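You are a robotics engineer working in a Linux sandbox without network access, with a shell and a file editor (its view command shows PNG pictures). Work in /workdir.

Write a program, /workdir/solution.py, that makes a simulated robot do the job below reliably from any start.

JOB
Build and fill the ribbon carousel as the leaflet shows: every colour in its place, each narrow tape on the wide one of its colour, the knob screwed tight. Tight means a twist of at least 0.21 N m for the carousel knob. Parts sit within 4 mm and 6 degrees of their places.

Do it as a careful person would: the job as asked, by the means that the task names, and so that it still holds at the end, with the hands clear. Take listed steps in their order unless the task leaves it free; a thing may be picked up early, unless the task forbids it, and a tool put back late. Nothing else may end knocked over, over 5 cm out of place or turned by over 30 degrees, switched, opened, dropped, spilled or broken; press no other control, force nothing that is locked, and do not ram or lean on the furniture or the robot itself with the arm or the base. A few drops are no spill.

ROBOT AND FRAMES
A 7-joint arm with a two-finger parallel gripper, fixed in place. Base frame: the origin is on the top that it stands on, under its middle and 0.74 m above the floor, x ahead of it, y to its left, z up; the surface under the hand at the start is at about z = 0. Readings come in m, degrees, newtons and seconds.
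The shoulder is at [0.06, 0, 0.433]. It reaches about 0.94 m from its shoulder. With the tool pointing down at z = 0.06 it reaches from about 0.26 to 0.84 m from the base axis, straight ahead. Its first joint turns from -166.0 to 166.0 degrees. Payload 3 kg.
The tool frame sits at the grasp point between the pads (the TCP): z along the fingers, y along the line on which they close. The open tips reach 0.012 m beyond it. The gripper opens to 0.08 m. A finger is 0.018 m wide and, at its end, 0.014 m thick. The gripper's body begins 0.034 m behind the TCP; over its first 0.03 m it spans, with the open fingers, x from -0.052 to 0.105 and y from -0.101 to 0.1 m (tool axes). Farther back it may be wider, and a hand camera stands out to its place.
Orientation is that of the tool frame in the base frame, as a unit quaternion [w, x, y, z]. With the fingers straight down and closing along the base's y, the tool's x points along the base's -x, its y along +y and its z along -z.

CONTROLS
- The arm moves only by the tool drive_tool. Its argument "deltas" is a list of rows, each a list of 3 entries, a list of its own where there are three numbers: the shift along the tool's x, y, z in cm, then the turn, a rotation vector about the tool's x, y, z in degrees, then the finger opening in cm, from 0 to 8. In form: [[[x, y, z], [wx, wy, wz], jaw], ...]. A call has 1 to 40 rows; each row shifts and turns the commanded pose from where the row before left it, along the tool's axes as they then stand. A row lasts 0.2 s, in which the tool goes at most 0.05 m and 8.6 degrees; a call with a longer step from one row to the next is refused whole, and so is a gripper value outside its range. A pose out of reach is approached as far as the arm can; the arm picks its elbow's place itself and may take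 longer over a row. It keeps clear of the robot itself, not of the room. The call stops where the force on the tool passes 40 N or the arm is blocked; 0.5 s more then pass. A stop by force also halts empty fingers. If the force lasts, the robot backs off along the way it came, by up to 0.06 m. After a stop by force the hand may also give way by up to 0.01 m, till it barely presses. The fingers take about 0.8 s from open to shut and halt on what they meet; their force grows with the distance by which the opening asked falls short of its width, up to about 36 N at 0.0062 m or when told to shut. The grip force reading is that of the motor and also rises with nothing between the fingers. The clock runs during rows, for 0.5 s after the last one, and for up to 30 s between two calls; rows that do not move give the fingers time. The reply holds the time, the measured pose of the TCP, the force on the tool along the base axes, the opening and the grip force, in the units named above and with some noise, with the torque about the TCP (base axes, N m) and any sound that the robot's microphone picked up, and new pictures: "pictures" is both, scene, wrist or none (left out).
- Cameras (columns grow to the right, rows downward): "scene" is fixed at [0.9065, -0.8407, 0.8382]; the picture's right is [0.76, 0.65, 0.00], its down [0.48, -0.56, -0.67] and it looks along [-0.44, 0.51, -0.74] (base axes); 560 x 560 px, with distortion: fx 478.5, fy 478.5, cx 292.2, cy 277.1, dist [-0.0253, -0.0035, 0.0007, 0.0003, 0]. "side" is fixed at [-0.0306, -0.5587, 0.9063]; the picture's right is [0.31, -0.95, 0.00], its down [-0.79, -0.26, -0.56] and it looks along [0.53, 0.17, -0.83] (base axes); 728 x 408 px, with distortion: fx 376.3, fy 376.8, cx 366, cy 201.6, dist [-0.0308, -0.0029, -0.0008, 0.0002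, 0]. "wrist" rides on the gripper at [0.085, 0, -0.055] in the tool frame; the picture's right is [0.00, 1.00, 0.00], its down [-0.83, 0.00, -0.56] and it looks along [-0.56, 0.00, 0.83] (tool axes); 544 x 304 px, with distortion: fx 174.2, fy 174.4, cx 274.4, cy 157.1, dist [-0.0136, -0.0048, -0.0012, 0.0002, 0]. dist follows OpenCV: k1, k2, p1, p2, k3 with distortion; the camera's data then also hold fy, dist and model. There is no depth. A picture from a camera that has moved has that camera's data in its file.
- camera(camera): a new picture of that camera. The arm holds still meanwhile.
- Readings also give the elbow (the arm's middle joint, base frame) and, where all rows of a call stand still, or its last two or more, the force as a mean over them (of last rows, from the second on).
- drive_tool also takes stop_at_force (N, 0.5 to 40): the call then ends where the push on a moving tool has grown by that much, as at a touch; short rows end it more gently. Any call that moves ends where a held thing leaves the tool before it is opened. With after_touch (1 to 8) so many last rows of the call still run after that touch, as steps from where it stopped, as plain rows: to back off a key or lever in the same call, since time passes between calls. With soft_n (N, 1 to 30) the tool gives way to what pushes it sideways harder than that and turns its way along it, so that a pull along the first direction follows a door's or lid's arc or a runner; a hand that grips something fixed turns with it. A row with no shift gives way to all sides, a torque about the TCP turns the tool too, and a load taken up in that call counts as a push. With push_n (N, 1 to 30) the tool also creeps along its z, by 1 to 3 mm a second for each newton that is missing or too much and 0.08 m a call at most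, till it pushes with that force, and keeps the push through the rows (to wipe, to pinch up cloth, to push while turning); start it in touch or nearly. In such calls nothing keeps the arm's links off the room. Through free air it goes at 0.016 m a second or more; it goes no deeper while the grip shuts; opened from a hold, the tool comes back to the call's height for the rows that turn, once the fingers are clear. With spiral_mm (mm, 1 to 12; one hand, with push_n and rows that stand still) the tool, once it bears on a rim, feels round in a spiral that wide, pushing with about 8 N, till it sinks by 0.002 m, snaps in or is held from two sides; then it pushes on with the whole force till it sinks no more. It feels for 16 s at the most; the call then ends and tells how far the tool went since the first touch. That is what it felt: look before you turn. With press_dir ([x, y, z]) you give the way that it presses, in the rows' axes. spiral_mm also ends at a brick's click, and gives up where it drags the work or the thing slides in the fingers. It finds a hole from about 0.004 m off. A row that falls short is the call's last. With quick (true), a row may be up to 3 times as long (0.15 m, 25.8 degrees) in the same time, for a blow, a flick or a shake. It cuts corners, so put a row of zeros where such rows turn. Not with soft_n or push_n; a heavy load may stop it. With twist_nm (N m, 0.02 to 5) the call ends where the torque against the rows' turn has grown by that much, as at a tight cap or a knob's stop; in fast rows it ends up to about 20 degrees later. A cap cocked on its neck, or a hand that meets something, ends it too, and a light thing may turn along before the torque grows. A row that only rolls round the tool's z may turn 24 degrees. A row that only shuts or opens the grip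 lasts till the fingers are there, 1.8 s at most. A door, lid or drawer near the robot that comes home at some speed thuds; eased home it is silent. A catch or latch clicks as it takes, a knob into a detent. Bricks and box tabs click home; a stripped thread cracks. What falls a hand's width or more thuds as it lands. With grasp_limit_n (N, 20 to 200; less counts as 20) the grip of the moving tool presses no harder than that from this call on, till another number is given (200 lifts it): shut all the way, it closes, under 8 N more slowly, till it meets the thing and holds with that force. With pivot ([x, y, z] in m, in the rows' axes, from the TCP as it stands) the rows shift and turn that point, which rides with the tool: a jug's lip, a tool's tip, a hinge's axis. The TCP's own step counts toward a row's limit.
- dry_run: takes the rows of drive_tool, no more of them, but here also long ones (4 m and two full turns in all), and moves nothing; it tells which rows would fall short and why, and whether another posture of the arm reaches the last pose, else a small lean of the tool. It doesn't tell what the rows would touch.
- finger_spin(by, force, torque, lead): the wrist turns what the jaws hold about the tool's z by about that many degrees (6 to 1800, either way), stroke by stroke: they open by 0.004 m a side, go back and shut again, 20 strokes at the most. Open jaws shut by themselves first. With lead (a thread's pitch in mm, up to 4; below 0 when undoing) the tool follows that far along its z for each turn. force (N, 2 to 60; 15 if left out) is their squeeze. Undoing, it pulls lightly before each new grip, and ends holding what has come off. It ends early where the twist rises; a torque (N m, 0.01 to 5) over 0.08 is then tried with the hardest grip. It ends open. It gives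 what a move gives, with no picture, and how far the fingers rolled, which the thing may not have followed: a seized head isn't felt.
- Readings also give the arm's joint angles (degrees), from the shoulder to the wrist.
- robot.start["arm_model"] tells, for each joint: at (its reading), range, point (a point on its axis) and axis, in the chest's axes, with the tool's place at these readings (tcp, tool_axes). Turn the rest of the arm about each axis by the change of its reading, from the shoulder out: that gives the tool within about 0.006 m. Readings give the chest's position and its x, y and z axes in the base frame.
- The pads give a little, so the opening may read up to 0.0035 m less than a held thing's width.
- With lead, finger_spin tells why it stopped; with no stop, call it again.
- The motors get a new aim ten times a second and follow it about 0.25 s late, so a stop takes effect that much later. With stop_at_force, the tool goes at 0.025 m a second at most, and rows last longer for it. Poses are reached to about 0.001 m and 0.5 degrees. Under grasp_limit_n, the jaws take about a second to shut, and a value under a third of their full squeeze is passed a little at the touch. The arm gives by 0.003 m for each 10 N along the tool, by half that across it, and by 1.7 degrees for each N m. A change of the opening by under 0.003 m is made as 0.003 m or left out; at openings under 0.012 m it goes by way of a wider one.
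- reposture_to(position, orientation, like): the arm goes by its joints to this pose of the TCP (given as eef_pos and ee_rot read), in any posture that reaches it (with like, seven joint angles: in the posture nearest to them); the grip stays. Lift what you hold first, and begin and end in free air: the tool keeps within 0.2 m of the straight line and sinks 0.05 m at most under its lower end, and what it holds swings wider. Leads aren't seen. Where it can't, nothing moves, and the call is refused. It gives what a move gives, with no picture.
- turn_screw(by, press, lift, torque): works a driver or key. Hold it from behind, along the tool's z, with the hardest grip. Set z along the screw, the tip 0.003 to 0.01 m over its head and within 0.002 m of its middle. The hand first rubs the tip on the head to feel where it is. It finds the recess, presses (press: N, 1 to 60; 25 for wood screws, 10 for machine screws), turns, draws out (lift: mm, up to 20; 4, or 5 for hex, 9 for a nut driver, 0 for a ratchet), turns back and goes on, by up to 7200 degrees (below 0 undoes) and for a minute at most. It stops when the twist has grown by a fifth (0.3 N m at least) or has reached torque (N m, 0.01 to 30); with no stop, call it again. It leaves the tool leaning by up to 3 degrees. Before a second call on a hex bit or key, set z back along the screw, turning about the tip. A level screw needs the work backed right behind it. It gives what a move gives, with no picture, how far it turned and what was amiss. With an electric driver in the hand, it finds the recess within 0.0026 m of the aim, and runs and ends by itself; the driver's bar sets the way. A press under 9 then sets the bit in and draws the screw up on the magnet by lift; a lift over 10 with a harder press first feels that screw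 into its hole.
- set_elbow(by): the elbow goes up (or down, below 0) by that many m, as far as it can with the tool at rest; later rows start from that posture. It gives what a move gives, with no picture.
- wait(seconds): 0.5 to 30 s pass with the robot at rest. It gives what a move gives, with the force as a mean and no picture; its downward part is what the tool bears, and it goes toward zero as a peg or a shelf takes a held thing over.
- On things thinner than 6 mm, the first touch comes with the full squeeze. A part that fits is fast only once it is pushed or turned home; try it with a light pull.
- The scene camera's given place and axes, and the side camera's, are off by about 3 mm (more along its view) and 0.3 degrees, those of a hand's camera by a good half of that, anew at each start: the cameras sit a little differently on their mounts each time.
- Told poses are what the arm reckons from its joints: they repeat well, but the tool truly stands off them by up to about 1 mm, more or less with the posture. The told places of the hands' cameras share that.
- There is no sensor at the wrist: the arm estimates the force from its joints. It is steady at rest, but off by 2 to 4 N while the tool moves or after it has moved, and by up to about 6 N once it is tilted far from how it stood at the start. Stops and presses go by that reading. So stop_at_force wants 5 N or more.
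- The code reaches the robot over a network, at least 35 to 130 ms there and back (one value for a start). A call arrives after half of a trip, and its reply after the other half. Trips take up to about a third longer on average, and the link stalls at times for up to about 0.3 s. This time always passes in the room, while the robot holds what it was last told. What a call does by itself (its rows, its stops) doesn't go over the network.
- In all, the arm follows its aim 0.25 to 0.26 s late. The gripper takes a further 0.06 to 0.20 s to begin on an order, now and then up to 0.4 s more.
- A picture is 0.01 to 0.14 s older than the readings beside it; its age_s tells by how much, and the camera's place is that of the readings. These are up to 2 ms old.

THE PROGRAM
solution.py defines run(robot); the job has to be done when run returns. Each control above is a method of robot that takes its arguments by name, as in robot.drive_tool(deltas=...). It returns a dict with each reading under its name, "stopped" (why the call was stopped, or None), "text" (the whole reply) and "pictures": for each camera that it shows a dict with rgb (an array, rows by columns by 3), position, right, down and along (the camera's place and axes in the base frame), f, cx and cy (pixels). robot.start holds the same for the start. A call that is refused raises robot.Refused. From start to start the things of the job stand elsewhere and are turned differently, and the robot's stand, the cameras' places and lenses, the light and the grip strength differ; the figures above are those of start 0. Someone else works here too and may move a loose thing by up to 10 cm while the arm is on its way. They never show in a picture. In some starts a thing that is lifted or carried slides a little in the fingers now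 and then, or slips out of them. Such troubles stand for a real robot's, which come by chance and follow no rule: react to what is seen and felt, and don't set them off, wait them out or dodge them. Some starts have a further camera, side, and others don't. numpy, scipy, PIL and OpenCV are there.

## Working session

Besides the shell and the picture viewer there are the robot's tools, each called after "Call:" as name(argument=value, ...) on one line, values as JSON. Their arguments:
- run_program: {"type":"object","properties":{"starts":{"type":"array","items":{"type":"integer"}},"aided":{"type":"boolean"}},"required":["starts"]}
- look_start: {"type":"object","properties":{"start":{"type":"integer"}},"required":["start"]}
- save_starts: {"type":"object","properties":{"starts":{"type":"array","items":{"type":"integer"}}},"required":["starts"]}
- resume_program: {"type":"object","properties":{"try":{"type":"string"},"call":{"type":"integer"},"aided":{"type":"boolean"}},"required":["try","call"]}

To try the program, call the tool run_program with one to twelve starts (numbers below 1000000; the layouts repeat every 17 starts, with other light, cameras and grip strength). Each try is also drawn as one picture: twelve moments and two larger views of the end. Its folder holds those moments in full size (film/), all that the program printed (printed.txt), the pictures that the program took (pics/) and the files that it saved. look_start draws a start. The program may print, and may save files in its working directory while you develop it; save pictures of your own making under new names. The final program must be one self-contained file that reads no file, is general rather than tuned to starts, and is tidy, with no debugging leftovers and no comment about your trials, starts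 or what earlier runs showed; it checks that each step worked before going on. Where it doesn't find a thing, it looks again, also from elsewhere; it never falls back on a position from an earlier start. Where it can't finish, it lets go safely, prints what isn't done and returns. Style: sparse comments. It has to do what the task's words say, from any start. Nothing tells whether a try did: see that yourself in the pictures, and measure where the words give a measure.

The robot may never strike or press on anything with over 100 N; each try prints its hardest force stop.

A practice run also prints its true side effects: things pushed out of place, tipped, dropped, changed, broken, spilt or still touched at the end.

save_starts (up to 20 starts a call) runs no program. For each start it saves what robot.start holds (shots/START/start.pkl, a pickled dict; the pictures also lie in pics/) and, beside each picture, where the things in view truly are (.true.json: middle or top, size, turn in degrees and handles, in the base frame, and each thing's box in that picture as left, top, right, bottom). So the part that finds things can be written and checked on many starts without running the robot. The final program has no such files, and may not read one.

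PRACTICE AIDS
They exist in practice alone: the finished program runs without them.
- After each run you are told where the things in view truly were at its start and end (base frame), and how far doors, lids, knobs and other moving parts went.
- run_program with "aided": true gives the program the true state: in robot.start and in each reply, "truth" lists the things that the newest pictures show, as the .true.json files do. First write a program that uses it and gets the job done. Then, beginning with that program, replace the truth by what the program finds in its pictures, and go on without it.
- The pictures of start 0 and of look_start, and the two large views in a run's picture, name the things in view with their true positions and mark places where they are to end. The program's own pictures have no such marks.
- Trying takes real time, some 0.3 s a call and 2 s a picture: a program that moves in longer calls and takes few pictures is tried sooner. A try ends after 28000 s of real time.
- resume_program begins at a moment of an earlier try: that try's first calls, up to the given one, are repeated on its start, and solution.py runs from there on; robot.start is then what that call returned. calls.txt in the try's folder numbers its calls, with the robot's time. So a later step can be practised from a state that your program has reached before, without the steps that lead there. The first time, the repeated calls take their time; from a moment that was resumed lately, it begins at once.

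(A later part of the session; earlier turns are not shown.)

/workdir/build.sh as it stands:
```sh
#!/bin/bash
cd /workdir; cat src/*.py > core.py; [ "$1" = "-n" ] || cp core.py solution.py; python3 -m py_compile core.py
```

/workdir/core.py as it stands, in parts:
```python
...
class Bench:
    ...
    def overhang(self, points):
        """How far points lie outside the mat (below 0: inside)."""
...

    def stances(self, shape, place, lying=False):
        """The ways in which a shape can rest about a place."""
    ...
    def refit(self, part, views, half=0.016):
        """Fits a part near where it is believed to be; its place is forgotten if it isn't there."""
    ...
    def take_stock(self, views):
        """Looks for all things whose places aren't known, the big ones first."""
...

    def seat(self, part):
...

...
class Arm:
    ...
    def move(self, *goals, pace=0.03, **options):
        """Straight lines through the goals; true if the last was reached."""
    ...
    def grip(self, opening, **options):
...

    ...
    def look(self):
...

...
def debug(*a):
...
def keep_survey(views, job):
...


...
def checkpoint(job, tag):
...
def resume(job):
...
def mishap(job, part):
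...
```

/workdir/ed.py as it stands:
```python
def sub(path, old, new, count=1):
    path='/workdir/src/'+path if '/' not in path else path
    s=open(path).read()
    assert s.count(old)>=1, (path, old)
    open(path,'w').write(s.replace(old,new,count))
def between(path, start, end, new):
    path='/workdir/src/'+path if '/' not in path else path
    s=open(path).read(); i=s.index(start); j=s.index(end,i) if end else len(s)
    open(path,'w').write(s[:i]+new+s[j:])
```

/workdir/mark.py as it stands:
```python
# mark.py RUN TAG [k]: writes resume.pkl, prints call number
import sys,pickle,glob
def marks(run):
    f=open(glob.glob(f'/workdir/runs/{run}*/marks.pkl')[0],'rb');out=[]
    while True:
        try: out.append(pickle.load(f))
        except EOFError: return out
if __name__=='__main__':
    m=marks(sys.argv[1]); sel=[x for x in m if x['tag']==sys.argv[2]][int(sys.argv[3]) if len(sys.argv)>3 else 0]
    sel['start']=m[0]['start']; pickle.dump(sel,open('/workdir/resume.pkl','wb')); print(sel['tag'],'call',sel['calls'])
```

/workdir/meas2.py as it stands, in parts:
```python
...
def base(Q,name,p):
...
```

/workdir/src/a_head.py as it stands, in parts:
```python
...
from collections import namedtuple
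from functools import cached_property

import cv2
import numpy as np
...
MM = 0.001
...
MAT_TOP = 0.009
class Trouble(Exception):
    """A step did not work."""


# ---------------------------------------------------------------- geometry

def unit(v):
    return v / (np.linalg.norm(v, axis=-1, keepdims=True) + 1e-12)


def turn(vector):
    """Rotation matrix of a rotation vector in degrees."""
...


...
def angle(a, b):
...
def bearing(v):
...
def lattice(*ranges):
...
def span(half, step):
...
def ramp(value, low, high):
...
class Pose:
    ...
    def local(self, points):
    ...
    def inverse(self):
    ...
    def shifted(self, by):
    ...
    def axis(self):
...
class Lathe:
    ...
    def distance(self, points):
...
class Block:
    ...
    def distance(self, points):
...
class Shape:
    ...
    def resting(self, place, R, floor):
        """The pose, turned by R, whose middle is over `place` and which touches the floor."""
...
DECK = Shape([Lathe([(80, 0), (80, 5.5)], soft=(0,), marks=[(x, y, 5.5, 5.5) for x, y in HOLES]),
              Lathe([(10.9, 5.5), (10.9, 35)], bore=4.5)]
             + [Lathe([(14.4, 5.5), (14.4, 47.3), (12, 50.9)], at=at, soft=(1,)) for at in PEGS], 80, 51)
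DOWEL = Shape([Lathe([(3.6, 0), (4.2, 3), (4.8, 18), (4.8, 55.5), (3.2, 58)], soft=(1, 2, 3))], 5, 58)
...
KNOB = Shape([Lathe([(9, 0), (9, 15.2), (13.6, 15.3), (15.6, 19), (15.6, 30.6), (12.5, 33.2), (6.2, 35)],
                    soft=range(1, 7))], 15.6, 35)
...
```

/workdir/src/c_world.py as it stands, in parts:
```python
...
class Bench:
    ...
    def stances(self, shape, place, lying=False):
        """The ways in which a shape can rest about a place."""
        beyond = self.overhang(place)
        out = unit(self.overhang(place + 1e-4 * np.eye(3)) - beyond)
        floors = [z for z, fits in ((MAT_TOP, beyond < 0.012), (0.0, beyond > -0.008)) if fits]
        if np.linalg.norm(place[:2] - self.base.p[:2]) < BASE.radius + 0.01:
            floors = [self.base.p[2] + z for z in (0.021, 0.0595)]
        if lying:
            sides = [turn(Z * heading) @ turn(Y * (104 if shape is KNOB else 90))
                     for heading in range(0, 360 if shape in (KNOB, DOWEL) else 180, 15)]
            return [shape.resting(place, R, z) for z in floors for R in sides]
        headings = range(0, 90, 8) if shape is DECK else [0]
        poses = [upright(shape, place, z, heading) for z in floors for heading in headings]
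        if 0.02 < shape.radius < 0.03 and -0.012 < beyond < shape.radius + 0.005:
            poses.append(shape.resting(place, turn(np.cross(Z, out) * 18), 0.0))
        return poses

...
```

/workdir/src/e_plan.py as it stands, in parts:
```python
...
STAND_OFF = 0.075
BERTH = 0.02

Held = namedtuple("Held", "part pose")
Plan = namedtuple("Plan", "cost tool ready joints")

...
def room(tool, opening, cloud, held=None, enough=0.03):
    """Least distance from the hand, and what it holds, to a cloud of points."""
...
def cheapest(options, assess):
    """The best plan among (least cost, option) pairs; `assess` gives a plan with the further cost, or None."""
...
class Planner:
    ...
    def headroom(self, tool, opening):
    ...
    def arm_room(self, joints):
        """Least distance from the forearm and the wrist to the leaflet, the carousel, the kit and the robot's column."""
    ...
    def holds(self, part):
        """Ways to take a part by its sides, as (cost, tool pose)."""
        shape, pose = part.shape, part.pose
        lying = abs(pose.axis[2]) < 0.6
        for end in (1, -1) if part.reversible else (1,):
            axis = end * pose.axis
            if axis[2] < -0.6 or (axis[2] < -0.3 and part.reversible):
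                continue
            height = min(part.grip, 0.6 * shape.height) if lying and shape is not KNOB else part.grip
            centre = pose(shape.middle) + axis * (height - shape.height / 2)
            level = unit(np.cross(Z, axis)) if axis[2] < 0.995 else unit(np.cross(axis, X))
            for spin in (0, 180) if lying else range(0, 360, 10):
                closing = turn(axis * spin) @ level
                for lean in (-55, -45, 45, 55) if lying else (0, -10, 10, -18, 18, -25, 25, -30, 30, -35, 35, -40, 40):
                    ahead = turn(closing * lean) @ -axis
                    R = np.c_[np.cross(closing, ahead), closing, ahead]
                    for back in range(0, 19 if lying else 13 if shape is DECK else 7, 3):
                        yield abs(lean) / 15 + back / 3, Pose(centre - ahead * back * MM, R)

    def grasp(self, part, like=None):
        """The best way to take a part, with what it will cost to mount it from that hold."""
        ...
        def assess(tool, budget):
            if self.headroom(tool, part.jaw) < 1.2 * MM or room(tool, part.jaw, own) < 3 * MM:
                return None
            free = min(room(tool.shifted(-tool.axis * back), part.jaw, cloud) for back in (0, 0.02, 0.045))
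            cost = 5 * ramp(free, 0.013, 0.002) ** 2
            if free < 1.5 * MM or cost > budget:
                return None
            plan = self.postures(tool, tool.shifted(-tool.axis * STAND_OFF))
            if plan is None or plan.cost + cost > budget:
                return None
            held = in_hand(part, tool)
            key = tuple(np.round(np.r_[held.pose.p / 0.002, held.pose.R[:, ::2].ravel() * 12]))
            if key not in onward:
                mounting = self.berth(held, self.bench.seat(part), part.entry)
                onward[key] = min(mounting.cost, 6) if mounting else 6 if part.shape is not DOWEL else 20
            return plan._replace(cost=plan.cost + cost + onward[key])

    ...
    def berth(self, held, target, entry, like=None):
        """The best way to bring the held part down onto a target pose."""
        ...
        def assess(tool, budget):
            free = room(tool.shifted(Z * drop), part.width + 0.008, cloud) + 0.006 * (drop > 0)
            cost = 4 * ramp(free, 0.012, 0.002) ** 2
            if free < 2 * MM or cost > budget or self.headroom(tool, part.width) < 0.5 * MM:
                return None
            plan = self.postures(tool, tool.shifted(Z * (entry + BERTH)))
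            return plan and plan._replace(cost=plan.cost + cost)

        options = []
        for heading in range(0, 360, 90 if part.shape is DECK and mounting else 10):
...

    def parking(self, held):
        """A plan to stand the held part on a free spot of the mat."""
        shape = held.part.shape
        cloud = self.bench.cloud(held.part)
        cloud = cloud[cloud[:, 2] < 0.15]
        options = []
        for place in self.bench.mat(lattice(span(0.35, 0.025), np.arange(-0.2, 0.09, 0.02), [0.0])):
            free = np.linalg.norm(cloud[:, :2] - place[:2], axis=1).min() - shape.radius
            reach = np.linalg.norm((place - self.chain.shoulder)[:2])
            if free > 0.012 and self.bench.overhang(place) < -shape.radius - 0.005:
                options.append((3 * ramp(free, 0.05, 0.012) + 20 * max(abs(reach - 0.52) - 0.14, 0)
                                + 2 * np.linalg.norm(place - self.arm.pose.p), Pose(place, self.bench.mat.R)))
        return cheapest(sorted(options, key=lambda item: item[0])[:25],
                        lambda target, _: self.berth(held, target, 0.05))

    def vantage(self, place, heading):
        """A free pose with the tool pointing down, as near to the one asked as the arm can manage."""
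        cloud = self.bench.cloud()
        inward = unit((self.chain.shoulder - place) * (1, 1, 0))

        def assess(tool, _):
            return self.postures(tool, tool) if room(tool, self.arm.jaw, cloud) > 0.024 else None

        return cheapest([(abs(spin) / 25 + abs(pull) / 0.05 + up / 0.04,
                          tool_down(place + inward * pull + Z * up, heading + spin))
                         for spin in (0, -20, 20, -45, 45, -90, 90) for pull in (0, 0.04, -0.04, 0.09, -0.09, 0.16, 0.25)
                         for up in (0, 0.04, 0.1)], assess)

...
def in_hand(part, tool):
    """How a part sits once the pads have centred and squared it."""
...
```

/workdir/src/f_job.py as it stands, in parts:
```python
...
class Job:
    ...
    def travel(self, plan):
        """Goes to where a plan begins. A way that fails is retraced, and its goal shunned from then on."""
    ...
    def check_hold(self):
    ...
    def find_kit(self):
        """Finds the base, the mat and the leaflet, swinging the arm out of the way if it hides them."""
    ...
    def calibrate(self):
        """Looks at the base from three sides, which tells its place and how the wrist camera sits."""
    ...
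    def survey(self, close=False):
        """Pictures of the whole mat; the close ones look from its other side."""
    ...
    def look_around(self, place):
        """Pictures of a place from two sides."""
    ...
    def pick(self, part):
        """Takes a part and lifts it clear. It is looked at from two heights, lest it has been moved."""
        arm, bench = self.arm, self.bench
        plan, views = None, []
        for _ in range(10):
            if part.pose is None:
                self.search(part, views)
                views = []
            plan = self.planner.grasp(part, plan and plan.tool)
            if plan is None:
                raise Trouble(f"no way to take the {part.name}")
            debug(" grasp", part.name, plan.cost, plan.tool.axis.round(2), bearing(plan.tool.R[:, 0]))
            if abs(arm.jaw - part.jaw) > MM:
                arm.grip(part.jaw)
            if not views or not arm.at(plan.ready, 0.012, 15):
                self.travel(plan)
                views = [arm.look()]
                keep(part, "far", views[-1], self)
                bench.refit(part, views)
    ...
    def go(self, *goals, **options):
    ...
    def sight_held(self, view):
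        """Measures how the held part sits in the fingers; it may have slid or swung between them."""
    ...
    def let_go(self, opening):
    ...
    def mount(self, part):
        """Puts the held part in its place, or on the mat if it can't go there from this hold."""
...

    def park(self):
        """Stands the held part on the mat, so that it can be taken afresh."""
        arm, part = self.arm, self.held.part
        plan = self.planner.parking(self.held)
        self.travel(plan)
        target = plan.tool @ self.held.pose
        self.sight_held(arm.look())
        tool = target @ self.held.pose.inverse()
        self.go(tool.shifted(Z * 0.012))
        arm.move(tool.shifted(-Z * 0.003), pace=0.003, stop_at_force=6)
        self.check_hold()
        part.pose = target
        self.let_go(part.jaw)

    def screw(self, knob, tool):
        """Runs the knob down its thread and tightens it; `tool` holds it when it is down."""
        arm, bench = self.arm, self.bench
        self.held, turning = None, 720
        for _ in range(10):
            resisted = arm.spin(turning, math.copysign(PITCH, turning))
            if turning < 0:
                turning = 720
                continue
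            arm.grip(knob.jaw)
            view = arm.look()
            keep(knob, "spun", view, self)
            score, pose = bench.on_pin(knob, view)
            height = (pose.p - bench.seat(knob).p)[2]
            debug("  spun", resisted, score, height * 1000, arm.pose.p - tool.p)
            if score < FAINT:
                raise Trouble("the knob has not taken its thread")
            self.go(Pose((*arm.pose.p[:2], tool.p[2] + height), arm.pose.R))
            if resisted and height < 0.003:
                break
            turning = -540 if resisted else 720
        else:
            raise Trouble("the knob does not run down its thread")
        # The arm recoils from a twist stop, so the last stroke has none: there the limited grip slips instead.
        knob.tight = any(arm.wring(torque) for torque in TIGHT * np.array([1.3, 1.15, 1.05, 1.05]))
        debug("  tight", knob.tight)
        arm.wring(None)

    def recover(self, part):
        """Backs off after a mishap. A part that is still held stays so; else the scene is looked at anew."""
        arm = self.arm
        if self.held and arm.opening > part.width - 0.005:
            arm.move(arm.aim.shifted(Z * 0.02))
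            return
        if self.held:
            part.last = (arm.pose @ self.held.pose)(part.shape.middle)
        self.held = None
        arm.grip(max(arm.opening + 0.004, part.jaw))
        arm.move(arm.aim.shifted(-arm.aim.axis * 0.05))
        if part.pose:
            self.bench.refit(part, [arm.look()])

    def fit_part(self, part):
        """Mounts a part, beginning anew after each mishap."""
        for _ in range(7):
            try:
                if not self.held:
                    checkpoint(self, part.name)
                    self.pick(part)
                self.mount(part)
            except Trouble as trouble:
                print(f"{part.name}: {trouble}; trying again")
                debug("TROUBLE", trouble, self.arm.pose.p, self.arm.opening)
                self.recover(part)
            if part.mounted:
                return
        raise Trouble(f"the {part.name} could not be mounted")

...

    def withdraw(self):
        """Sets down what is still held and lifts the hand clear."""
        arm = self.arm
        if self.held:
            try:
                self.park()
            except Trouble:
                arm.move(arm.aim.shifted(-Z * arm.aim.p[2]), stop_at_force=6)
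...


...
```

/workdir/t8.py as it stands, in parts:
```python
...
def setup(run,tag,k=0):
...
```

```bash
cd /workdir && ls runs/019_start0 runs/019_start0/pics | head -40; cat runs/019_start0/printed.txt | tail -20; head -30 runs/019_start0/calls.txt; nproc; free -g
```

```text
runs/019_start0:
calls.txt
film
film.png
log.txt
marks.pkl
pics
printed.txt
shots.pkl
solution.py

runs/019_start0/pics:
000_scene.json
000_scene.png
000_side.json
000_side.png
000_wrist.json
000_wrist.png
003_wrist.json
003_wrist.png
005_wrist.json
005_wrist.png
008_wrist.json
008_wrist.png
010_wrist.json
010_wrist.png
012_wrist.json
012_wrist.png
015_wrist.json
015_wrist.png
019_wrist.json
019_wrist.png
022_wrist.json
022_wrist.png
029_wrist.json
029_wrist.png
035_wrist.json
035_wrist.png
039_wrist.json
039_wrist.png
sleeve: the hand was held up; trying again
sleeve: the hand was held up; trying again
sleeve: the arm did not get through; trying again
sleeve: the arm did not get through; trying again
sleeve: no way to take the sleeve; trying again
sleeve: no way to take the sleeve; trying again
sleeve: no way to take the sleeve; trying again
Stopped: the sleeve could not be mounted.
Not done: sleeve, knob.
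1 5.9 s reposture_to
2 5.9 s camera
3 9.1 s reposture_to
4 9.2 s camera
5 12.9 s reposture_to
6 13.0 s camera
7 14.8 s reposture_to
8 14.9 s camera
9 16.4 s reposture_to
10 16.5 s camera
11 19.1 s reposture_to
12 19.1 s camera
13 39.5 s drive_tool
14 42.1 s reposture_to
15 42.2 s camera
16 44.9 s drive_tool
17 45.0 s camera
18 46.9 s drive_tool
19 48.1 s drive_tool
20 49.3 s drive_tool
21 50.5 s reposture_to
22 52.3 s reposture_to
23 52.4 s camera
24 54.0 s drive_tool
25 55.8 s drive_tool
26 56.8 s drive_tool
27 57.8 s drive_tool
28 57.9 s camera
29 59.1 s drive_tool
30 61.1 s reposture_to
2
               total        used        free      shared  buff/cache   available
Mem:               3           0           3           0           0           3
Swap:              0           0           0
```

```bash
cd /workdir && python3 - <<'E'
from ed import *
sub('e_plan.py','''BERTH = 0.02
''','''BERTH = 0.02
# What it costs to stand a part on the mat before it can be mounted, and to lay it elsewhere first.
DETOUR, LONG_DETOUR = 6, 20
''')
sub('e_plan.py','''            height = min(part.grip, 0.6 * shape.height) if lying and shape is not KNOB else part.grip
''','''            height = min(part.grip, 0.6 * shape.height) if lying and part.reversible else part.grip
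''')
sub('e_plan.py','''                for lean in (-55, -45, 45, 55) if lying else (0, -10, 10, -18, 18, -25, 25, -30, 30, -35, 35, -40, 40):
''','''                for lean in (*leans, *-leans[leans > 0]):
''')
sub('e_plan.py','''        lying = abs(pose.axis[2]) < 0.6
        for end in''','''        lying = abs(pose.axis[2]) < 0.6
        leans = np.array([30, 35, 40, 45, 55, 62, 68, 75, 90] if lying else [0, 10, 18, 25, 30, 35, 40])
        for end in''')
sub('e_plan.py','''                onward[key] = min(mounting.cost, 6) if mounting else 6 if part.shape is not DOWEL else 20
''','''                detour = DETOUR if self.settled(held) else LONG_DETOUR
                onward[key] = min(mounting.cost, detour) if mounting else detour
''')
between('e_plan.py','    def parking(self, held):','    def vantage(','''    def settled(self, held):
        """The hold with the part as it stands once let go on the mat, or None if the hand can't stand it there.
        From a slanting hold it is set on its edge, leaning by half of what would tip it over."""
        shape, slant = held.part.shape, held.pose.axis
        foot = shape.bodies[0].r[0]
        lean = np.clip(angle(slant, -Z) - 20, 0, math.degrees(math.atan2(foot, shape.height / 2)) / 2)
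        edge, R = X * foot * np.sign(slant[0]), turn(Y * lean * np.sign(slant[0]))
        held = Held(held.part, held.pose @ Pose(edge - R @ edge, R))
        clear = self.headroom(self.bench.mat @ held.pose.inverse(), held.part.width) > 1.5 * MM
        return held if clear and shape is not DOWEL else None

    def parking(self, held):
        """A plan to put the held part on a free spot of the mat: standing, or else lying where it is better taken."""
        part, shape, mat = held.part, held.part.shape, self.bench.mat
        cloud = self.bench.cloud(part)
        cloud = cloud[cloud[:, 2] < 0.15]
        spots = []
        for place in mat(lattice(span(0.35, 0.025), np.arange(-0.2, 0.09, 0.02), [0.0])):
            free = np.linalg.norm(cloud[:, :2] - place[:2], axis=1).min() - shape.size
            reach = np.linalg.norm((place - self.chain.shoulder)[:2])
            if free > 0.005 and self.bench.overhang(place) < -shape.size:
                spots.append((3 * ramp(free, 0.08, 0.005) + 20 * max(abs(reach - 0.52) - 0.14, 0)
                              + np.linalg.norm(place - self.arm.pose.p), place))
        spots.sort(key=lambda item: item[0])
        standing = self.settled(held)
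        plan = standing and cheapest(spots[:25], lambda place, _: self.berth(standing, Pose(place, mat.R), 0.05))
        if plan:
            return plan
        trial = copy.copy(part)
        for spin in (0, 45, -45, 180, 90, -90):
            for _, place in spots[:12:3]:
                R = turn(Z * (bearing(self.chain.shoulder - place) + spin)) @ turn(Y * 90)
                trial.pose = shape.resting(place, R, MAT_TOP)
                plan = self.berth(held, trial.pose, 0.05)
                again = plan and self.grasp(trial)
                if again and again.cost < LONG_DETOUR:
                    return plan

''')
sub('e_plan.py','''Plan = namedtuple("Plan", "cost tool ready joints")''','''Plan = namedtuple("Plan", "cost tool ready joints target", defaults=[None])''')
sub('e_plan.py','''            return plan and plan._replace(cost=plan.cost + cost)

        options = []''','''            return plan and plan._replace(cost=plan.cost + cost, target=target)

        options = []''')
between('f_job.py','    def park(self):','    def screw(','''    def park(self):
        """Puts the held part on the mat, so that it can be taken afresh."""
        arm, part = self.arm, self.held.part
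        plan = self.planner.parking(self.held)
        self.travel(plan)
        self.sight_held(arm.look())
        lowest = (plan.tool @ self.held.pose)(part.shape.skin)[:, 2].min()
        tool = plan.tool.shifted(Z * (MAT_TOP - lowest))
        self.go(tool.shifted(Z * 0.012))
        arm.move(tool.shifted(-Z * 0.001), pace=0.003, stop_at_force=6)
        self.check_hold()
        part.pose = plan.target
        self.let_go(part.jaw)

''')
E
./build.sh -n && cat > t9.py <<'E'
from t8 import *
b,a,pl,p=setup('019_start0','sleeve')
def show_plan(tag,plan): print(tag,plan and (round(plan.cost,1),plan.tool.p.round(3),plan.tool.axis.round(2),plan.tool.R[:,0].round(2),plan.joints.round(),round(pl.arm_room(plan.joints),3)))
for i in range(3):
    t=time.time(); plan=pl.grasp(p); show_plan('grasp',plan)
    h=in_hand(p,plan.tool); print('  held',(h.pose.p*1000).round(),angle(h.pose.axis,-Z),time.time()-t)
    m=pl.berth(h,b.seat(p),p.entry); show_plan('mount',m)
    if m: break
    p.pose=None; pk=pl.parking(h); show_plan('park',pk); p.pose=pk.target
    real=pk.tool@h.pose
    print('  target',b.mat.local(pk.target.p).round(3),pk.target.axis.round(2),'real axis',real.axis.round(2),real(p.shape.skin)[:,2].min(),time.time()-t)
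E
python3 t9.py
```

```text
grasp (np.float64(17.4), array([ 0.567, -0.554,  0.025]), array([-0.  , -0.28, -0.96]), array([ 0.  ,  0.96, -0.28]), array([-40.,  57.,  -7.,  85., -13.,  27.,  58.]), np.float64(0.064))
  held [-20.  -0.  20.] 74.99999999994137 1.0358972549438477
mount None
park (np.float64(2.0), array([ 0.265, -0.37 ,  0.033]), array([-0.15,  0.84, -0.52]), array([-0.09,  0.51,  0.85]), array([-70.,  48.,   4., 104.,   9.,  86.,   8.]), np.float64(0.09))
  target [-0.2  -0.04  0.  ] [0. 0. 1.] real axis [-0.05  0.28  0.96] 0.0028674645246286813 3.538275718688965
grasp (np.float64(0.5), array([ 0.263, -0.363,  0.033]), array([ 0.,  0., -1.]), array([0.87, 0.5 , 0.  ]), array([-61.,  24.,   0., 150.,   0.,   6.,  89.]), np.float64(0.154))
  held [ 0.  0. 24.] 0.00011459347208369784 0.16552114486694336
mount (np.float64(0.5), array([ 0.458, -0.324,  0.122]), array([ 0.,  0., -1.]), array([-0.01,  1.  ,  0.  ]), array([-39.,  19.,   0., 135.,   0.,  26.,  50.]), np.float64(0.151))
```

```bash
cd /workdir && python3 - <<'E'
from ed import *
between('e_plan.py','    def holds(self, part):','    def grasp(','''    def holds(self, part):
        """Ways to take a part by its sides, as (cost, tool pose)."""
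        shape, pose = part.shape, part.pose
        lying = abs(pose.axis[2]) < 0.6
        leans = np.array([30, 35, 40, 45, 55, 62, 68, 75, 90] if lying else [0, 10, 18, 25, 30, 35, 40])
        drops = (0, -0.004, 0.004, 0.008, 0.012) if lying else (0,)
        for end in (1, -1) if part.reversible else (1,):
            axis = end * pose.axis
            if axis[2] < -0.6 or (axis[2] < -0.3 and part.reversible):
                continue
            level = unit(np.cross(Z, axis)) if axis[2] < 0.995 else unit(np.cross(axis, X))
            for spin, lean in lattice(range(0, 360, 180 if lying else 10), (*leans, *-leans[leans > 0])):
                closing = turn(axis * spin) @ level
                ahead = turn(closing * lean) @ -axis
                R = np.c_[np.cross(closing, ahead), closing, ahead]
                # The pads must reach past the axis, else they squeeze the part out.
                most = 12 + (9 * abs(ahead @ axis) - 3.5) / math.sin(math.radians(abs(lean))) if lying else 6
                for drop, back in lattice(drops, np.arange(0, 13 if shape is DECK else most + 0.1, 1.5 if lying else 3)):
                    if ahead[2] < -0.4 and drop < part.grip - 0.004:
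                        centre = pose(shape.middle) + axis * (part.grip - drop - shape.height / 2)
                        yield abs(lean) / 15 + back / 3 + abs(drop) / 0.006, Pose(centre - ahead * back * MM, R)

''')
E
./build.sh -n && python3 t9.py
```

```text
grasp (np.float64(15.7), array([ 0.567, -0.557,  0.016]), array([-0.  , -0.28, -0.96]), array([ 0.  ,  0.96, -0.28]), array([-40.,  59.,  -7.,  84., -13.,  27.,  58.]), np.float64(0.058))
  held [-19.  -0.  11.] 74.99999999994137 3.342376947402954
mount None
park (np.float64(2.3), array([ 0.263, -0.362,  0.028]), array([-0.15,  0.84, -0.52]), array([-0.09,  0.51,  0.85]), array([-70.,  48.,   4., 105.,   9.,  85.,   8.]), np.float64(0.085))
  target [-0.2  -0.04  0.  ] [0. 0. 1.] real axis [-0.05  0.28  0.96] 0.0028674645246286813 5.879052400588989
grasp (np.float64(0.5), array([ 0.263, -0.363,  0.033]), array([ 0.,  0., -1.]), array([0.87, 0.5 , 0.  ]), array([-61.,  24.,   0., 150.,   0.,   6.,  89.]), np.float64(0.154))
  held [ 0.  0. 24.] 0.00011459347208369784 0.19504475593566895
mount (np.float64(0.5), array([ 0.458, -0.324,  0.122]), array([ 0.,  0., -1.]), array([-0.01,  1.  ,  0.  ]), array([-39.,  19.,   0., 135.,   0.,  26.,  50.]), np.float64(0.151))
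```

```bash
cd /workdir && cat > t10.py <<'E'
from t8 import *
rng=np.random.default_rng(int(sys.argv[1]))
for tag in sys.argv[2:]:
  for run in ('019_start9','019_start4','014_start7'):
    for k in range(3):
        b,a,pl,p=setup(run,tag)
        home=p.pose.p if p.pose else b.mat.p
        p.pose=None;p.racked=False
        cloud=b.cloud(p)
        for _ in range(200):
            place=home+np.r_[rng.normal(0,.05,2),0]
            st=b.stances(p.shape,place,True); pose=st[rng.integers(len(st))]
            if b.mat.local(place)[1]>-.255 and p.shape.distance(pose.local(cloud)).min()>0.002 and np.linalg.norm((place-b.base.p)[:2])>.11: break
        p.pose=pose; out=[]; t=time.time()
        for i in range(4):
            plan=pl.grasp(p)
            if not plan: out.append('NO GRASP'); break
            h=in_hand(p,plan.tool); out.append(f'g{plan.cost:.1f}/tilt{angle(plan.tool.axis,-Z):.0f}/lean{angle(h.pose.axis,-Z):.0f}')
            m=pl.berth(h,b.seat(p),p.entry)
            if m: out.append(f'mount{m.cost:.1f}'); break
            p.pose=None; pk=pl.parking(h)
            if not pk: out.append('NO PARK'); break
            p.pose=pk.target; out.append('stand' if pk.target.axis[2]>.9 else 'lay')
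        print(tag,run,b.mat.local(place)[:2].round(2),round(bearing(pose.axis@b.mat.R)),*out,f'{time.time()-t:.0f}s',flush=True)
E
(timeout 560 python3 t10.py 1 "dowel 2" "orange spool" knob > /tmp/a.txt 2>&1 & timeout 560 python3 t10.py 2 "wide blue tape" "narrow green tape" sleeve > /tmp/b.txt 2>&1; wait); cat /tmp/a.txt /tmp/b.txt
```

```text
dowel 2 019_start9 [-0.   -0.16] 90 NO GRASP 0s
dowel 2 019_start9 [-0.01 -0.14] -120 NO GRASP 0s
dowel 2 019_start9 [-0.05 -0.17] 60 NO GRASP 0s
dowel 2 019_start4 [-0.02 -0.19] 45 NO GRASP 0s
dowel 2 019_start4 [-0.03 -0.12] 45 NO GRASP 0s
dowel 2 019_start4 [-0.03 -0.16] 75 NO GRASP 0s
dowel 2 014_start7 [-0.1 -0.1] -75 NO GRASP 0s
dowel 2 014_start7 [-0.01 -0.16] 45 NO GRASP 0s
dowel 2 014_start7 [ 0.07 -0.21] -135 NO GRASP 0s
orange spool 019_start9 [0.15 0.01] 105 g10.4/tilt50/lean40 mount1.4 10s
orange spool 019_start9 [0.16 0.05] 30 g25.2/tilt22/lean68 lay g9.9/tilt50/lean40 mount1.0 30s
orange spool 019_start9 [0.11 0.08] 0 NO GRASP 2s
orange spool 019_start4 [ 0.12 -0.22] -90 g6.2/tilt50/lean40 mount1.0 5s
orange spool 019_start4 [ 0.17 -0.24] -75 g10.8/tilt50/lean40 mount0.1 1s
orange spool 019_start4 [ 0.08 -0.23] -75 g11.2/tilt55/lean35 mount0.1 1s
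orange spool 014_start7 [0.16 0.06] 90 g14.3/tilt28/lean62 mount5.3 8s
orange spool 014_start7 [0.14 0.08] 105 g15.4/tilt28/lean62 mount1.8 9s
orange spool 014_start7 [0.16 0.02] 0 g10.7/tilt35/lean55 mount1.8 13s
knob 019_start9 [-0.27 -0.16] -150 g12.6/tilt29/lean75 lay g14.4/tilt15/lean75 lay g14.4/tilt15/lean75 lay g14.4/tilt15/lean75 lay 30s
knob 019_start9 [-0.24 -0.18] -105 g11.5/tilt29/lean75 lay g14.4/tilt15/lean75 lay g14.4/tilt15/lean75 lay g14.4/tilt15/lean75 lay 29s
knob 019_start9 [-0.29 -0.14] -120 g11.5/tilt29/lean75 lay g14.4/tilt15/lean75 lay g14.4/tilt15/lean75 lay g14.4/tilt15/lean75 lay 31s
knob 019_start4 [-0.2  -0.24] 60 g29.3/tilt14/lean90 lay g16.4/tilt15/lean75 lay g16.4/tilt15/lean75 lay g16.4/tilt15/lean75 lay 32s
knob 019_start4 [-0.23 -0.25] -120 NO GRASP 1s
knob 019_start4 [-0.23 -0.2 ] -165 NO GRASP 1s
knob 014_start7 [-0.24 -0.21] -90 g11.5/tilt29/lean75 lay g12.4/tilt15/lean75 lay g12.4/tilt15/lean75 lay g12.4/tilt15/lean75 lay 27s
knob 014_start7 [-0.28 -0.12] 30 g12.8/tilt29/lean75 lay g12.4/tilt15/lean75 lay g12.4/tilt15/lean75 lay g12.4/tilt15/lean75 lay 28s
knob 014_start7 [-0.27 -0.24] 45 g12.8/tilt29/lean75 lay g12.4/tilt15/lean75 lay g12.4/tilt15/lean75 lay g12.4/tilt15/lean75 lay 28s
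wide blue tape 019_start9 [-0.15 -0.04] 15 g7.8/tilt55/lean35 mount2.1 12s
wide blue tape 019_start9 [-0.11 -0.06] 105 NO GRASP 2s
wide blue tape 019_start9 [-0.15 -0.04] -45 g31.7/tilt0/lean90 lay g8.2/tilt28/lean62 mount3.1 28s
wide blue tape 019_start4 [-0.31 -0.18] 30 g6.6/tilt28/lean62 mount1.5 3s
wide blue tape 019_start4 [-0.28 -0.09] -15 g8.3/tilt15/lean75 mount2.4 6s
wide blue tape 019_start4 [-0.27 -0.13] 60 g11.5/tilt28/lean62 mount4.1 9s
wide blue tape 014_start7 [-0.19 -0.06] 75 g7.2/tilt55/lean35 mount2.1 11s
wide blue tape 014_start7 [-0.13 -0.05] 75 g10.7/tilt50/lean40 mount1.9 14s
wide blue tape 014_start7 [-0.18 -0.07] 105 g7.3/tilt55/lean35 mount2.1 11s
narrow green tape 019_start9 [ 0.32 -0.04] 45 g5.9/tilt50/lean40 mount2.1 5s
narrow green tape 019_start9 [ 0.11 -0.07] 75 g12.3/tilt55/lean35 mount0.5 3s
narrow green tape 019_start9 [ 0.25 -0.11] 45 g14.0/tilt35/lean55 mount0.5 1s
narrow green tape 019_start4 [ 0.39 -0.18] -30 g7.1/tilt50/lean40 mount1.0 5s
narrow green tape 019_start4 [ 0.37 -0.15] 45 g6.0/tilt50/lean40 mount2.4 9s
narrow green tape 019_start4 [ 0.36 -0.08] 15 g6.1/tilt50/lean40 mount2.4 9s
narrow green tape 014_start7 [0.35 0.03] -45 g7.7/tilt15/lean75 mount1.3 8s
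narrow green tape 014_start7 [ 0.22 -0.01] 90 g5.7/tilt50/lean40 mount2.1 6s
narrow green tape 014_start7 [ 0.3  -0.07] -45 g6.9/tilt22/lean68 mount1.5 7s
sleeve 019_start9 [ 0.25 -0.04] -15 g10.3/tilt22/lean68 mount1.1 7s
sleeve 019_start9 [ 0.26 -0.23] 45 g9.7/tilt22/lean68 mount1.1 6s
sleeve 019_start9 [ 0.32 -0.18] 105 g7.5/tilt28/lean62 mount0.6 1s
sleeve 019_start4 [0.43 0.  ] -75 g6.6/tilt45/lean45 mount0.3 0s
sleeve 019_start4 [0.27 0.07] 45 g6.4/tilt45/lean45 mount0.3 0s
sleeve 019_start4 [0.3  0.02] 45 g6.4/tilt45/lean45 mount0.3 0s
sleeve 014_start7 [0.29 0.04] 60 g6.9/tilt45/lean45 mount0.6 1s
sleeve 014_start7 [ 0.34 -0.08] 0 g7.6/tilt28/lean62 mount0.6 1s
sleeve 014_start7 [0.32 0.11] 105 g7.5/tilt35/lean55 mount0.6 2s
```

```bash
cd /workdir && python3 - <<'E'
from ed import *
between('e_plan.py','    def holds(self, part):','    def grasp(','''    def holds(self, part):
        """Ways to take a part by its sides, as (cost, tool pose)."""
        shape, pose = part.shape, part.pose
        lying = abs(pose.axis[2]) < 0.6
        leans = np.array([30, 35, 40, 45, 55, 62, 68, 75, 90] if lying else [0, 10, 18, 25, 30, 35, 40])
        spins = np.array([0, 20, -20, 180, 200, 160]) if lying else np.arange(0, 360, 10)
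        drops = np.array([0, -4, 4, 9, 0.45 * shape.height / MM] if lying else [0]) * MM
        for axis in (pose.axis, -pose.axis) if part.reversible else (pose.axis,):
            level = unit(np.cross(Z, axis)) if abs(axis[2]) < 0.995 else unit(np.cross(axis, X))
            for spin, lean, drop in lattice(spins, (*leans, *-leans[leans > 0]), drops[drops < part.grip - 0.004]):
                closing = turn(axis * spin) @ level
                ahead = turn(closing * lean) @ -axis
                if ahead[2] > -0.4:
                    continue
                tool = Pose(pose(shape.middle) + axis * (part.grip - drop - shape.height / 2),
                            np.c_[np.cross(closing, ahead), closing, ahead])
                least = max((self.headroom(tool, part.jaw) - 1.3 * MM) / ahead[2], 0)
                # The pads must reach past a lying part's axis, else they squeeze it out.
                most = 12 + (9 * abs(ahead @ axis) - 3) / math.sin(math.radians(abs(lean))) if lying else 7
                for back in np.arange(least / MM, 13 if shape is DECK else most, 5 if lying else 3):
                    cost = abs(lean) / 15 + back / 3 + abs(drop) / 0.006 + 4 * abs(closing[2]) * lying
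                    yield cost, tool.shifted(-ahead * back * MM)

''')
sub('e_plan.py','''            if self.headroom(tool, part.jaw) < 1.2 * MM or room(tool, part.jaw, own) < 3 * MM:''','''            if self.headroom(tool, part.jaw) < MM or room(tool, part.jaw, own) < 3 * MM:''')
sub('e_plan.py','''        return held if clear and shape is not DOWEL else None''','''        return held if clear and shape is not DOWEL and angle(held.pose.axis, -Z) < 56 else None''')
sub('c_world.py','(104 if shape is KNOB else 90)','(80 if shape is KNOB else 90)')
E
./build.sh -n; (timeout 560 python3 t10.py 1 "dowel 2"  knob > /tmp/a.txt 2>&1 & timeout 560 python3 t10.py 2 "wide blue tape" "orange spool" > /tmp/b.txt 2>&1; wait); cat /tmp/a.txt /tmp/b.txt; python3 t9.py
```

```text
dowel 2 019_start9 [-0.   -0.16] 90 NO GRASP 0s
dowel 2 019_start9 [-0.01 -0.14] -120 NO GRASP 0s
dowel 2 019_start9 [-0.05 -0.17] 60 NO GRASP 0s
dowel 2 019_start4 [-0.02 -0.19] 45 NO GRASP 0s
dowel 2 019_start4 [-0.03 -0.12] 45 NO GRASP 0s
dowel 2 019_start4 [-0.03 -0.16] 75 NO GRASP 0s
dowel 2 014_start7 [-0.1 -0.1] -75 g28.8/tilt15/lean75 lay g12.1/tilt22/lean68 mount2.7 6s
dowel 2 014_start7 [-0.01 -0.16] 45 NO GRASP 0s
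dowel 2 014_start7 [ 0.07 -0.21] -135 NO GRASP 0s
knob 019_start9 [-0.23 -0.25] -105 g8.8/tilt45/lean35 stand g0.1/tilt0/lean0 mount0.0 3s
knob 019_start9 [-0.23 -0.21] 120 g10.7/tilt12/lean68 stand g0.1/tilt0/lean0 mount0.0 5s
knob 019_start9 [-0.3  -0.19] -120 g8.6/tilt45/lean35 stand g0.1/tilt0/lean0 mount0.0 3s
knob 019_start4 [-0.21 -0.16] 0 g10.6/tilt12/lean68 stand g0.2/tilt0/lean0 mount0.1 4s
knob 019_start4 [-0.21 -0.21] -75 g11.0/tilt18/lean62 stand g0.2/tilt0/lean0 mount0.1 4s
knob 019_start4 [-0.16 -0.23] 15 g10.3/tilt18/lean62 stand g0.2/tilt0/lean0 mount0.1 3s
knob 014_start7 [-0.29 -0.23] -15 g12.9/tilt45/lean35 stand g0.1/tilt0/lean0 mount0.0 3s
knob 014_start7 [-0.26 -0.14] -120 g8.6/tilt45/lean35 stand g0.1/tilt0/lean0 mount0.0 3s
knob 014_start7 [-0.28 -0.12] -105 g8.6/tilt45/lean35 stand g0.1/tilt0/lean0 mount0.0 3s
wide blue tape 019_start9 [-0.15 -0.04] 15 g7.5/tilt50/lean40 mount2.1 5s
wide blue tape 019_start9 [-0.11 -0.06] 105 g12.5/tilt53/lean40 mount1.9 2s
wide blue tape 019_start9 [-0.15 -0.04] -45 g13.6/tilt25/lean75 mount3.1 4s
wide blue tape 019_start4 [-0.31 -0.18] 30 g6.6/tilt28/lean62 mount1.5 1s
wide blue tape 019_start4 [-0.28 -0.09] -15 g8.3/tilt15/lean75 mount2.4 3s
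wide blue tape 019_start4 [-0.27 -0.13] 60 g10.5/tilt34/lean62 mount0.7 5s
wide blue tape 014_start7 [-0.19 -0.06] 75 g6.7/tilt50/lean40 mount2.1 5s
wide blue tape 014_start7 [-0.13 -0.05] 75 g10.7/tilt50/lean40 mount1.9 7s
wide blue tape 014_start7 [-0.18 -0.07] 105 g6.6/tilt50/lean40 mount2.1 4s
orange spool 019_start9 [0.18 0.03] 45 g13.2/tilt28/lean62 mount3.7 6s
orange spool 019_start9 [0.18 0.03] 75 g11.0/tilt48/lean45 mount0.6 5s
orange spool 019_start9 [0.15 0.04] 90 g11.5/tilt48/lean45 mount0.6 4s
orange spool 019_start4 [ 0.1  -0.15] 15 g10.1/tilt28/lean62 mount3.9 5s
orange spool 019_start4 [ 0.18 -0.12] -60 g7.0/tilt50/lean40 mount0.9 2s
orange spool 019_start4 [ 0.11 -0.24] 45 g9.1/tilt35/lean55 mount1.0 4s
orange spool 014_start7 [ 0.13 -0.05] 0 g9.5/tilt53/lean40 mount0.7 5s
orange spool 014_start7 [0.2  0.06] 90 g6.9/tilt50/lean40 mount1.5 2s
orange spool 014_start7 [0.14 0.06] 90 g10.6/tilt40/lean55 mount1.2 5s
grasp (np.float64(27.0), array([ 0.567, -0.569,  0.013]), array([-0.  , -0.02, -1.  ]), array([ 0.  ,  1.  , -0.02]), array([-48.,  67.,  -0.,  63.,  -1.,  49.,  42.]), np.float64(0.137))
  held [24. -0.  3.] 89.99999999991 1.9827158451080322
mount None
park (np.float64(0.5), array([ 0.26 , -0.317,  0.023]), array([ 0., -0., -1.]), array([ 0.53, -0.85,  0.  ]), array([ -58.,   25.,    0.,  156.,    0.,   -1., -180.]), np.float64(0.106))
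  target [-0.191 -0.014  0.011] [-0.53  0.85  0.  ] real axis [-0.53  0.85  0.  ] 0.009000000000021997 5.5759117603302
grasp (np.float64(18.1), array([ 0.271, -0.334,  0.029]), array([-0.14,  0.22, -0.97]), array([ 0.52, -0.82, -0.26]), array([ -58.,   26.,    0.,  140.,    0.,   28., -180.]), np.float64(0.133))
  held [-27.  -0.  17.] 74.99999999994138 3.442192792892456
mount (np.float64(3.7), array([ 0.468, -0.324,  0.128]), array([-0.97, -0.01, -0.26]), array([-0.26, -0.  ,  0.97]), array([-20.,  59.,  -9.,  74., -25., 115., -26.]), np.float64(0.095))
```

```bash
cd /workdir && python3 - <<'E'
from ed import *
between('e_plan.py','        trial = copy.copy(part)','    def vantage(','''
        def assess(target, _):
            trial = copy.copy(part)
            trial.pose = target
            plan = self.berth(held, target, 0.05)
            again = plan and self.grasp(trial)
            return again and plan._replace(cost=max(again.cost - 2 * DETOUR, 0))

        targets = [shape.resting(place, turn(Z * (bearing(self.chain.shoulder - place) + spin)) @ turn(Y * 90), MAT_TOP)
                   for spin in (0, 180, 60, -60, 120, -120) for _, place in spots[:24:6]]
        return cheapest([(i / 3, target) for i, target in enumerate(targets)], assess)

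''')
sub('a_head.py','from functools import cached_property\n','from functools import cached_property\nfrom itertools import groupby\n')
sub('a_head.py','''    """A step did not work."""
''','''    """A step did not work."""


class HemmedIn(Trouble):
    """The hand has no way to a part."""
''')
sub('f_job.py','''raise Trouble(f"no way to take the {part.name}")''','''raise HemmedIn(f"no way to take the {part.name}")''')
between('f_job.py','    def fit_part(self, part):','    def withdraw(','''    def make_room(self, part):
        """Moves the nearest loose part away from one that can't be taken."""
        others = [other for other in self.bench.parts if other.pose and other is not part and not other.racked]
        for other in sorted(others, key=lambda other: np.linalg.norm(other.pose.p - part.pose.p)):
            if np.linalg.norm(other.pose.p - part.pose.p) < 0.1 + other.shape.radius and self.planner.grasp(other):
                self.pick(other)
                return self.park(part.pose.p)

    def fit_part(self, part, patient):
        """Mounts a part, beginning anew after each mishap. One that is hemmed in waits for its turn, if patient."""
        for _ in range(6):
            try:
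                if self.held and self.held.part is not part:
                    self.park()
                try:
                    if not self.held:
                        checkpoint(self, part.name)
                        self.pick(part)
                    self.mount(part)
                except HemmedIn:
                    debug("HEMMED", part.name, part.pose.p, part.pose.axis)
                    if patient:
                        return
                    self.make_room(part)
                    self.bench.refit(part, self.look_around(part.pose.p))
            except Trouble as trouble:
                print(f"{part.name}: {trouble}; trying again")
                debug("TROUBLE", trouble, self.arm.pose.p, self.arm.opening)
                self.recover(part)
            if part.mounted:
                return

    def build(self):
        if not resume(self):
            self.find_kit()
            views = self.calibrate() + self.survey()
            keep_survey(views, self)
            self.bench.take_stock(views)
        for step in [list(parts) for _, parts in groupby(self.bench.parts, lambda part: part.shape)]:
            for patient in (True, False):
                for part in step:
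                    if not part.mounted:
                        self.fit_part(part, patient)
            if not all(part.mounted for part in step):
                raise Trouble("a step of the leaflet could not be finished")

''')
between('f_job.py','    def recover(self, part):','    def make_room(','''    def recover(self, part):
        """Backs off after a mishap. A part that is still held stays so; else the scene is looked at anew."""
        arm = self.arm
        if self.held:
            part = self.held.part
            if arm.opening > part.width - 0.005:
                arm.move(arm.aim.shifted(Z * 0.02))
                return
            part.last = (arm.pose @ self.held.pose)(part.shape.middle)
        self.held = None
        arm.grip(max(arm.opening, part.jaw))
        arm.move(arm.aim.shifted(-arm.aim.axis * 0.05))
        if part.pose:
            self.bench.refit(part, [arm.look()])

''')
sub('f_job.py','''    def park(self):
        """Puts the held part on the mat, so that it can be taken afresh."""
        arm, part = self.arm, self.held.part
        plan = self.planner.parking(self.held)''','''    def park(self):
        """Puts the held part on a free spot of the mat."""
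        arm, part = self.arm, self.held.part
        plan = self.planner.parking(self.held)''')
sub('f_job.py','return self.park(part.pose.p)','return self.park()')
E
./build.sh; python3 t9.py; python3 mark.py 019_start0 sleeve
```

```text
grasp (np.float64(27.0), array([ 0.567, -0.569,  0.013]), array([-0.  , -0.02, -1.  ]), array([ 0.  ,  1.  , -0.02]), array([-48.,  67.,  -0.,  63.,  -1.,  49.,  42.]), np.float64(0.137))
  held [24. -0.  3.] 89.99999999991 1.950594186782837
mount None
park (0.3, array([ 0.235, -0.336,  0.023]), array([ 0., -0., -1.]), array([ 0.46, -0.89,  0.  ]), array([ -62.,   25.,    0.,  155.,    0.,   -0., -180.]), np.float64(0.127))
  target [-0.217 -0.035  0.011] [-0.46  0.89  0.  ] real axis [-0.46  0.89  0.  ] 0.009000000000021999 5.886199951171875
grasp (np.float64(6.3), array([ 0.244, -0.354,  0.026]), array([-0.33,  0.63, -0.71]), array([-0.33,  0.63,  0.71]), array([-62.,  47.,   0., 106.,   0.,  72.,  -0.]), np.float64(0.099))
  held [17.  0. 25.] 45.00000000004094 0.39812302589416504
mount (np.float64(0.5), array([ 0.458, -0.33 ,  0.128]), array([-0.01,  0.71, -0.71]), array([ 0.01, -0.71, -0.71]), array([ -58.,   36.,   10.,  106.,   23.,   76., -152.]), np.float64(0.146))
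sleeve call 301
```

Call:
resume_program(try="019_start0", call=301)

```text
start 0: the program ran to its end; ended at 732 s after 73 calls; force stops 1, the hardest at 40 N; side effects: none; picture: runs/020_start0/film.png
truly, at the start (base frame, m): spool dowel middle [0.393, -0.478, 0.038], turned 0.0 degrees; ribbon spool middle [0.31, -0.268, 0.022], turned 0.0 degrees; spool dowel middle [0.438, -0.478, 0.038], turned 0.0 degrees; ribbon spool middle [0.591, -0.438, 0.022], turned -89.0 degrees; spool dowel middle [0.483, -0.478, 0.038], turned 0.0 degrees; ribbon spool middle [0.61, -0.268, 0.022], turned 0.0 degrees; spool dowel middle [0.528, -0.478, 0.038], turned 0.0 degrees; ribbon spool middle [0.31, -0.358, 0.022], turned 0.0 degrees; carousel deck middle [0.17, -0.303, 0.035], turned 0.0 degrees; wide washi tape roll middle [0.708, -0.362, 0.022], turned 95.0 degrees; narrow washi tape roll middle [0.336, -0.547, 0.015], turned 96.0 degrees; wide washi tape roll middle [0.151, -0.467, 0.022], turned 151.0 degrees; narrow washi tape roll middle [0.854, -0.263, 0.013], turned 19.0 degrees; wide washi tape roll middle [0.69, -0.241, 0.022], turned -79.0 degrees; narrow washi tape roll middle [0.785, -0.204, 0.014], turned 4.0 degrees; wide washi tape roll middle [0.755, -0.479, 0.022], turned 29.0 degrees
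truly, at the end (base frame, m): spool dowel middle [0.521, -0.324, 0.044], turned 1.0 degrees; ribbon spool middle [0.521, -0.324, 0.044], turned 179.0 degrees; spool dowel middle [0.459, -0.261, 0.044], turned -178.0 degrees; ribbon spool middle [0.458, -0.261, 0.044], turned -138.0 degrees; spool dowel middle [0.397, -0.323, 0.044], turned 7.0 degrees; ribbon spool middle [0.397, -0.323, 0.044], turned -31.0 degrees; spool dowel middle [0.458, -0.385, 0.044], turned 127.0 degrees; ribbon spool middle [0.458, -0.386, 0.044], turned 10.0 degrees; carousel deck middle [0.459, -0.324, 0.088], turned 1.0 degrees; wide washi tape roll middle [0.497, -0.284, 0.081], turned 56.0 degrees; narrow washi tape roll middle [0.497, -0.284, 0.101], turned 46.0 degrees; wide washi tape roll middle [0.42, -0.285, 0.082], turned 73.0 degrees; narrow washi tape roll middle [0.421, -0.286, 0.101], turned -81.0 degrees; wide washi tape roll middle [0.421, -0.361, 0.082], turned -99.0 degrees; narrow washi tape roll middle [0.422, -0.362, 0.102], turned 5.0 degrees; wide washi tape roll middle [0.497, -0.36, 0.081], turned 150.0 degrees
The carousel is built and its knob is tight.
```

```bash
cd /workdir && cut -c1-220 runs/020_start0/log.txt; ls runs/020_start0/film
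```

```text
== sleeve call 301 t 0.0
 grasp sleeve 27.044 [-0.0, -0.02, -1.0] 89.883
route 1 [[0.567, -0.567, 0.088]] [-48.0, 67.0, -0.0, 63.0, -1.0, 49.0, 42.0]
  spot sleeve 0.584 [0.83, 0.92, -0.36] [0.5674, -0.5774, 0.0107] 90.321
 grasp sleeve 26.976 [-0.0, -0.01, -1.0] 89.633
  spot sleeve 0.531 [-0.16, -0.59, -0.7] [0.5673, -0.578, 0.0099] 90.286
  force 36.0
  closed 0.02 0.022 [-9.79, -0.0, 2.66]
route 1 [[0.267, -0.529, 0.093]] [-69.0, 39.0, 0.0, 120.0, 0.0, 21.0, 0.0]
  held 0.752 [-0.37, 0.02, -0.25] [0.0, 0.38, 0.0]
== sleeve call 315 t 498.3
 grasp sleeve 6.485 [-0.21, 0.53, -0.82] 111.33
route 2 [[0.266, -0.53, 0.096], [0.284, -0.573, 0.087]] [-69.0, 63.0, 0.0, 68.0, 0.0, 83.0, -0.0]
  spot sleeve 0.69 [-2.74, -0.61, -0.19] [0.2674, -0.539, 0.0198] 90.001
 grasp sleeve 6.533 [-0.18, 0.55, -0.82] 107.884
  spot sleeve 0.599 [0.39, 0.44, -0.3] [0.2678, -0.5385, 0.0195] 89.985
  force 36.0
  closed 0.02 0.022 [19.27, -0.0, 20.94]
 berth 0.42 -89.224
route 2 [[0.429, -0.524, 0.16], [0.458, -0.33, 0.192]] [-60.0, 42.0, 10.0, 99.0, 25.0, 86.0, -153.0]
  held 0.481 [-0.92, -0.12, -0.1] [0.0, 0.03, -0.0]
  base 0.573 [0.7, 1.01, 0.0] -0.148
  gap [0.04, 0.0, 44.9] 0.0
  spiral stopped in row 2: it sank and bears again, or is held from two sides; the commanded pose is now the measured one
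  gap [-0.66, 0.0, 1.1] 0.0
  base 0.513 [-0.06, -0.38, 0.0] -0.023
  after 0.354 [-0.48, 0.51, 1.01] 0.242
== knob call 332 t 527.2
 grasp knob 0.224 [-0.0, -0.0, -1.0] -80.0
route 2 [[0.424, -0.444, 0.135], [0.401, -0.555, 0.099]] [-58.0, 47.0, -0.0, 100.0, -0.0, 32.0, -158.0]
  spot knob 0.67 [0.3225, -0.3234, 0.926] [0.4, -0.55, 0.0] 0.003
 grasp knob 0.071 [0.0, -0.0, -1.0] -80.0
  spot knob 0.602 [0.3585, -0.5843, 0.2847] [0.4, -0.56, 0.0] 0.01
  force 36.4
  closed 0.03 0.031 [-0.18, 0.0, 24.6]
 berth 0.069 -39.395
route 2 [[0.45, -0.444, 0.175], [0.459, -0.324, 0.189]] [-39.0, 19.0, 0.0, 134.0, 0.0, 26.0, -180.0]
  held 0.637 [-0.8398, 0.0366, 0.3035] [-0.0, 0.41, 0.0]
  base 0.63 [0.22, -0.1, 0.0] -0.03
  gap [-0.37, -0.06, 8.61] 8.5
  spin None far: 1, the hardest at 40 N fingers rolled: 720.0 strokes: 5
  spun False 0.635 5.556 [-0.0, 0.0, 0.01]
  spin None far: 1, the hardest at 40 N fingers rolled: 720.0 strokes: 6
  spun False 0.66 3.151 [-0.0, 0.0, 0.0]
  spin None far: 1, the hardest at 40 N fingers rolled: 720.0 strokes: 6
  spun False 0.63 0.745 [-0.0, 0.0, 0.0]
  spin the twist at the wrist rose to the torque asked for stopped: the twist at the wrist rose to the torque asked for
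  spun True 0.602 0.76 [-0.0, 0.0, 0.0]
  force 22.6
  wring 0.273 stopped in row 3: the torque grew by the amount asked; the commanded pose is now the measured one [-0.14, 0.04, -0.23] 22.3
  tight True
  force 21.3
  wring None None [0.02, 0.14, 0.16] 21.1
  base 0.575 [-0.2, 0.37, 0.0] 0.071
  after 0.532 [-0.65, 0.32, -0.64] 0.025
== end call 373 t 730.0
00_0s.png
01_40s.png
02_61s.png
03_97s.png
04_129s.png
05_165s.png
06_206s.png
07_257s.png
08_320s.png
09_440s.png
10_543s.png
11_732s.png
```

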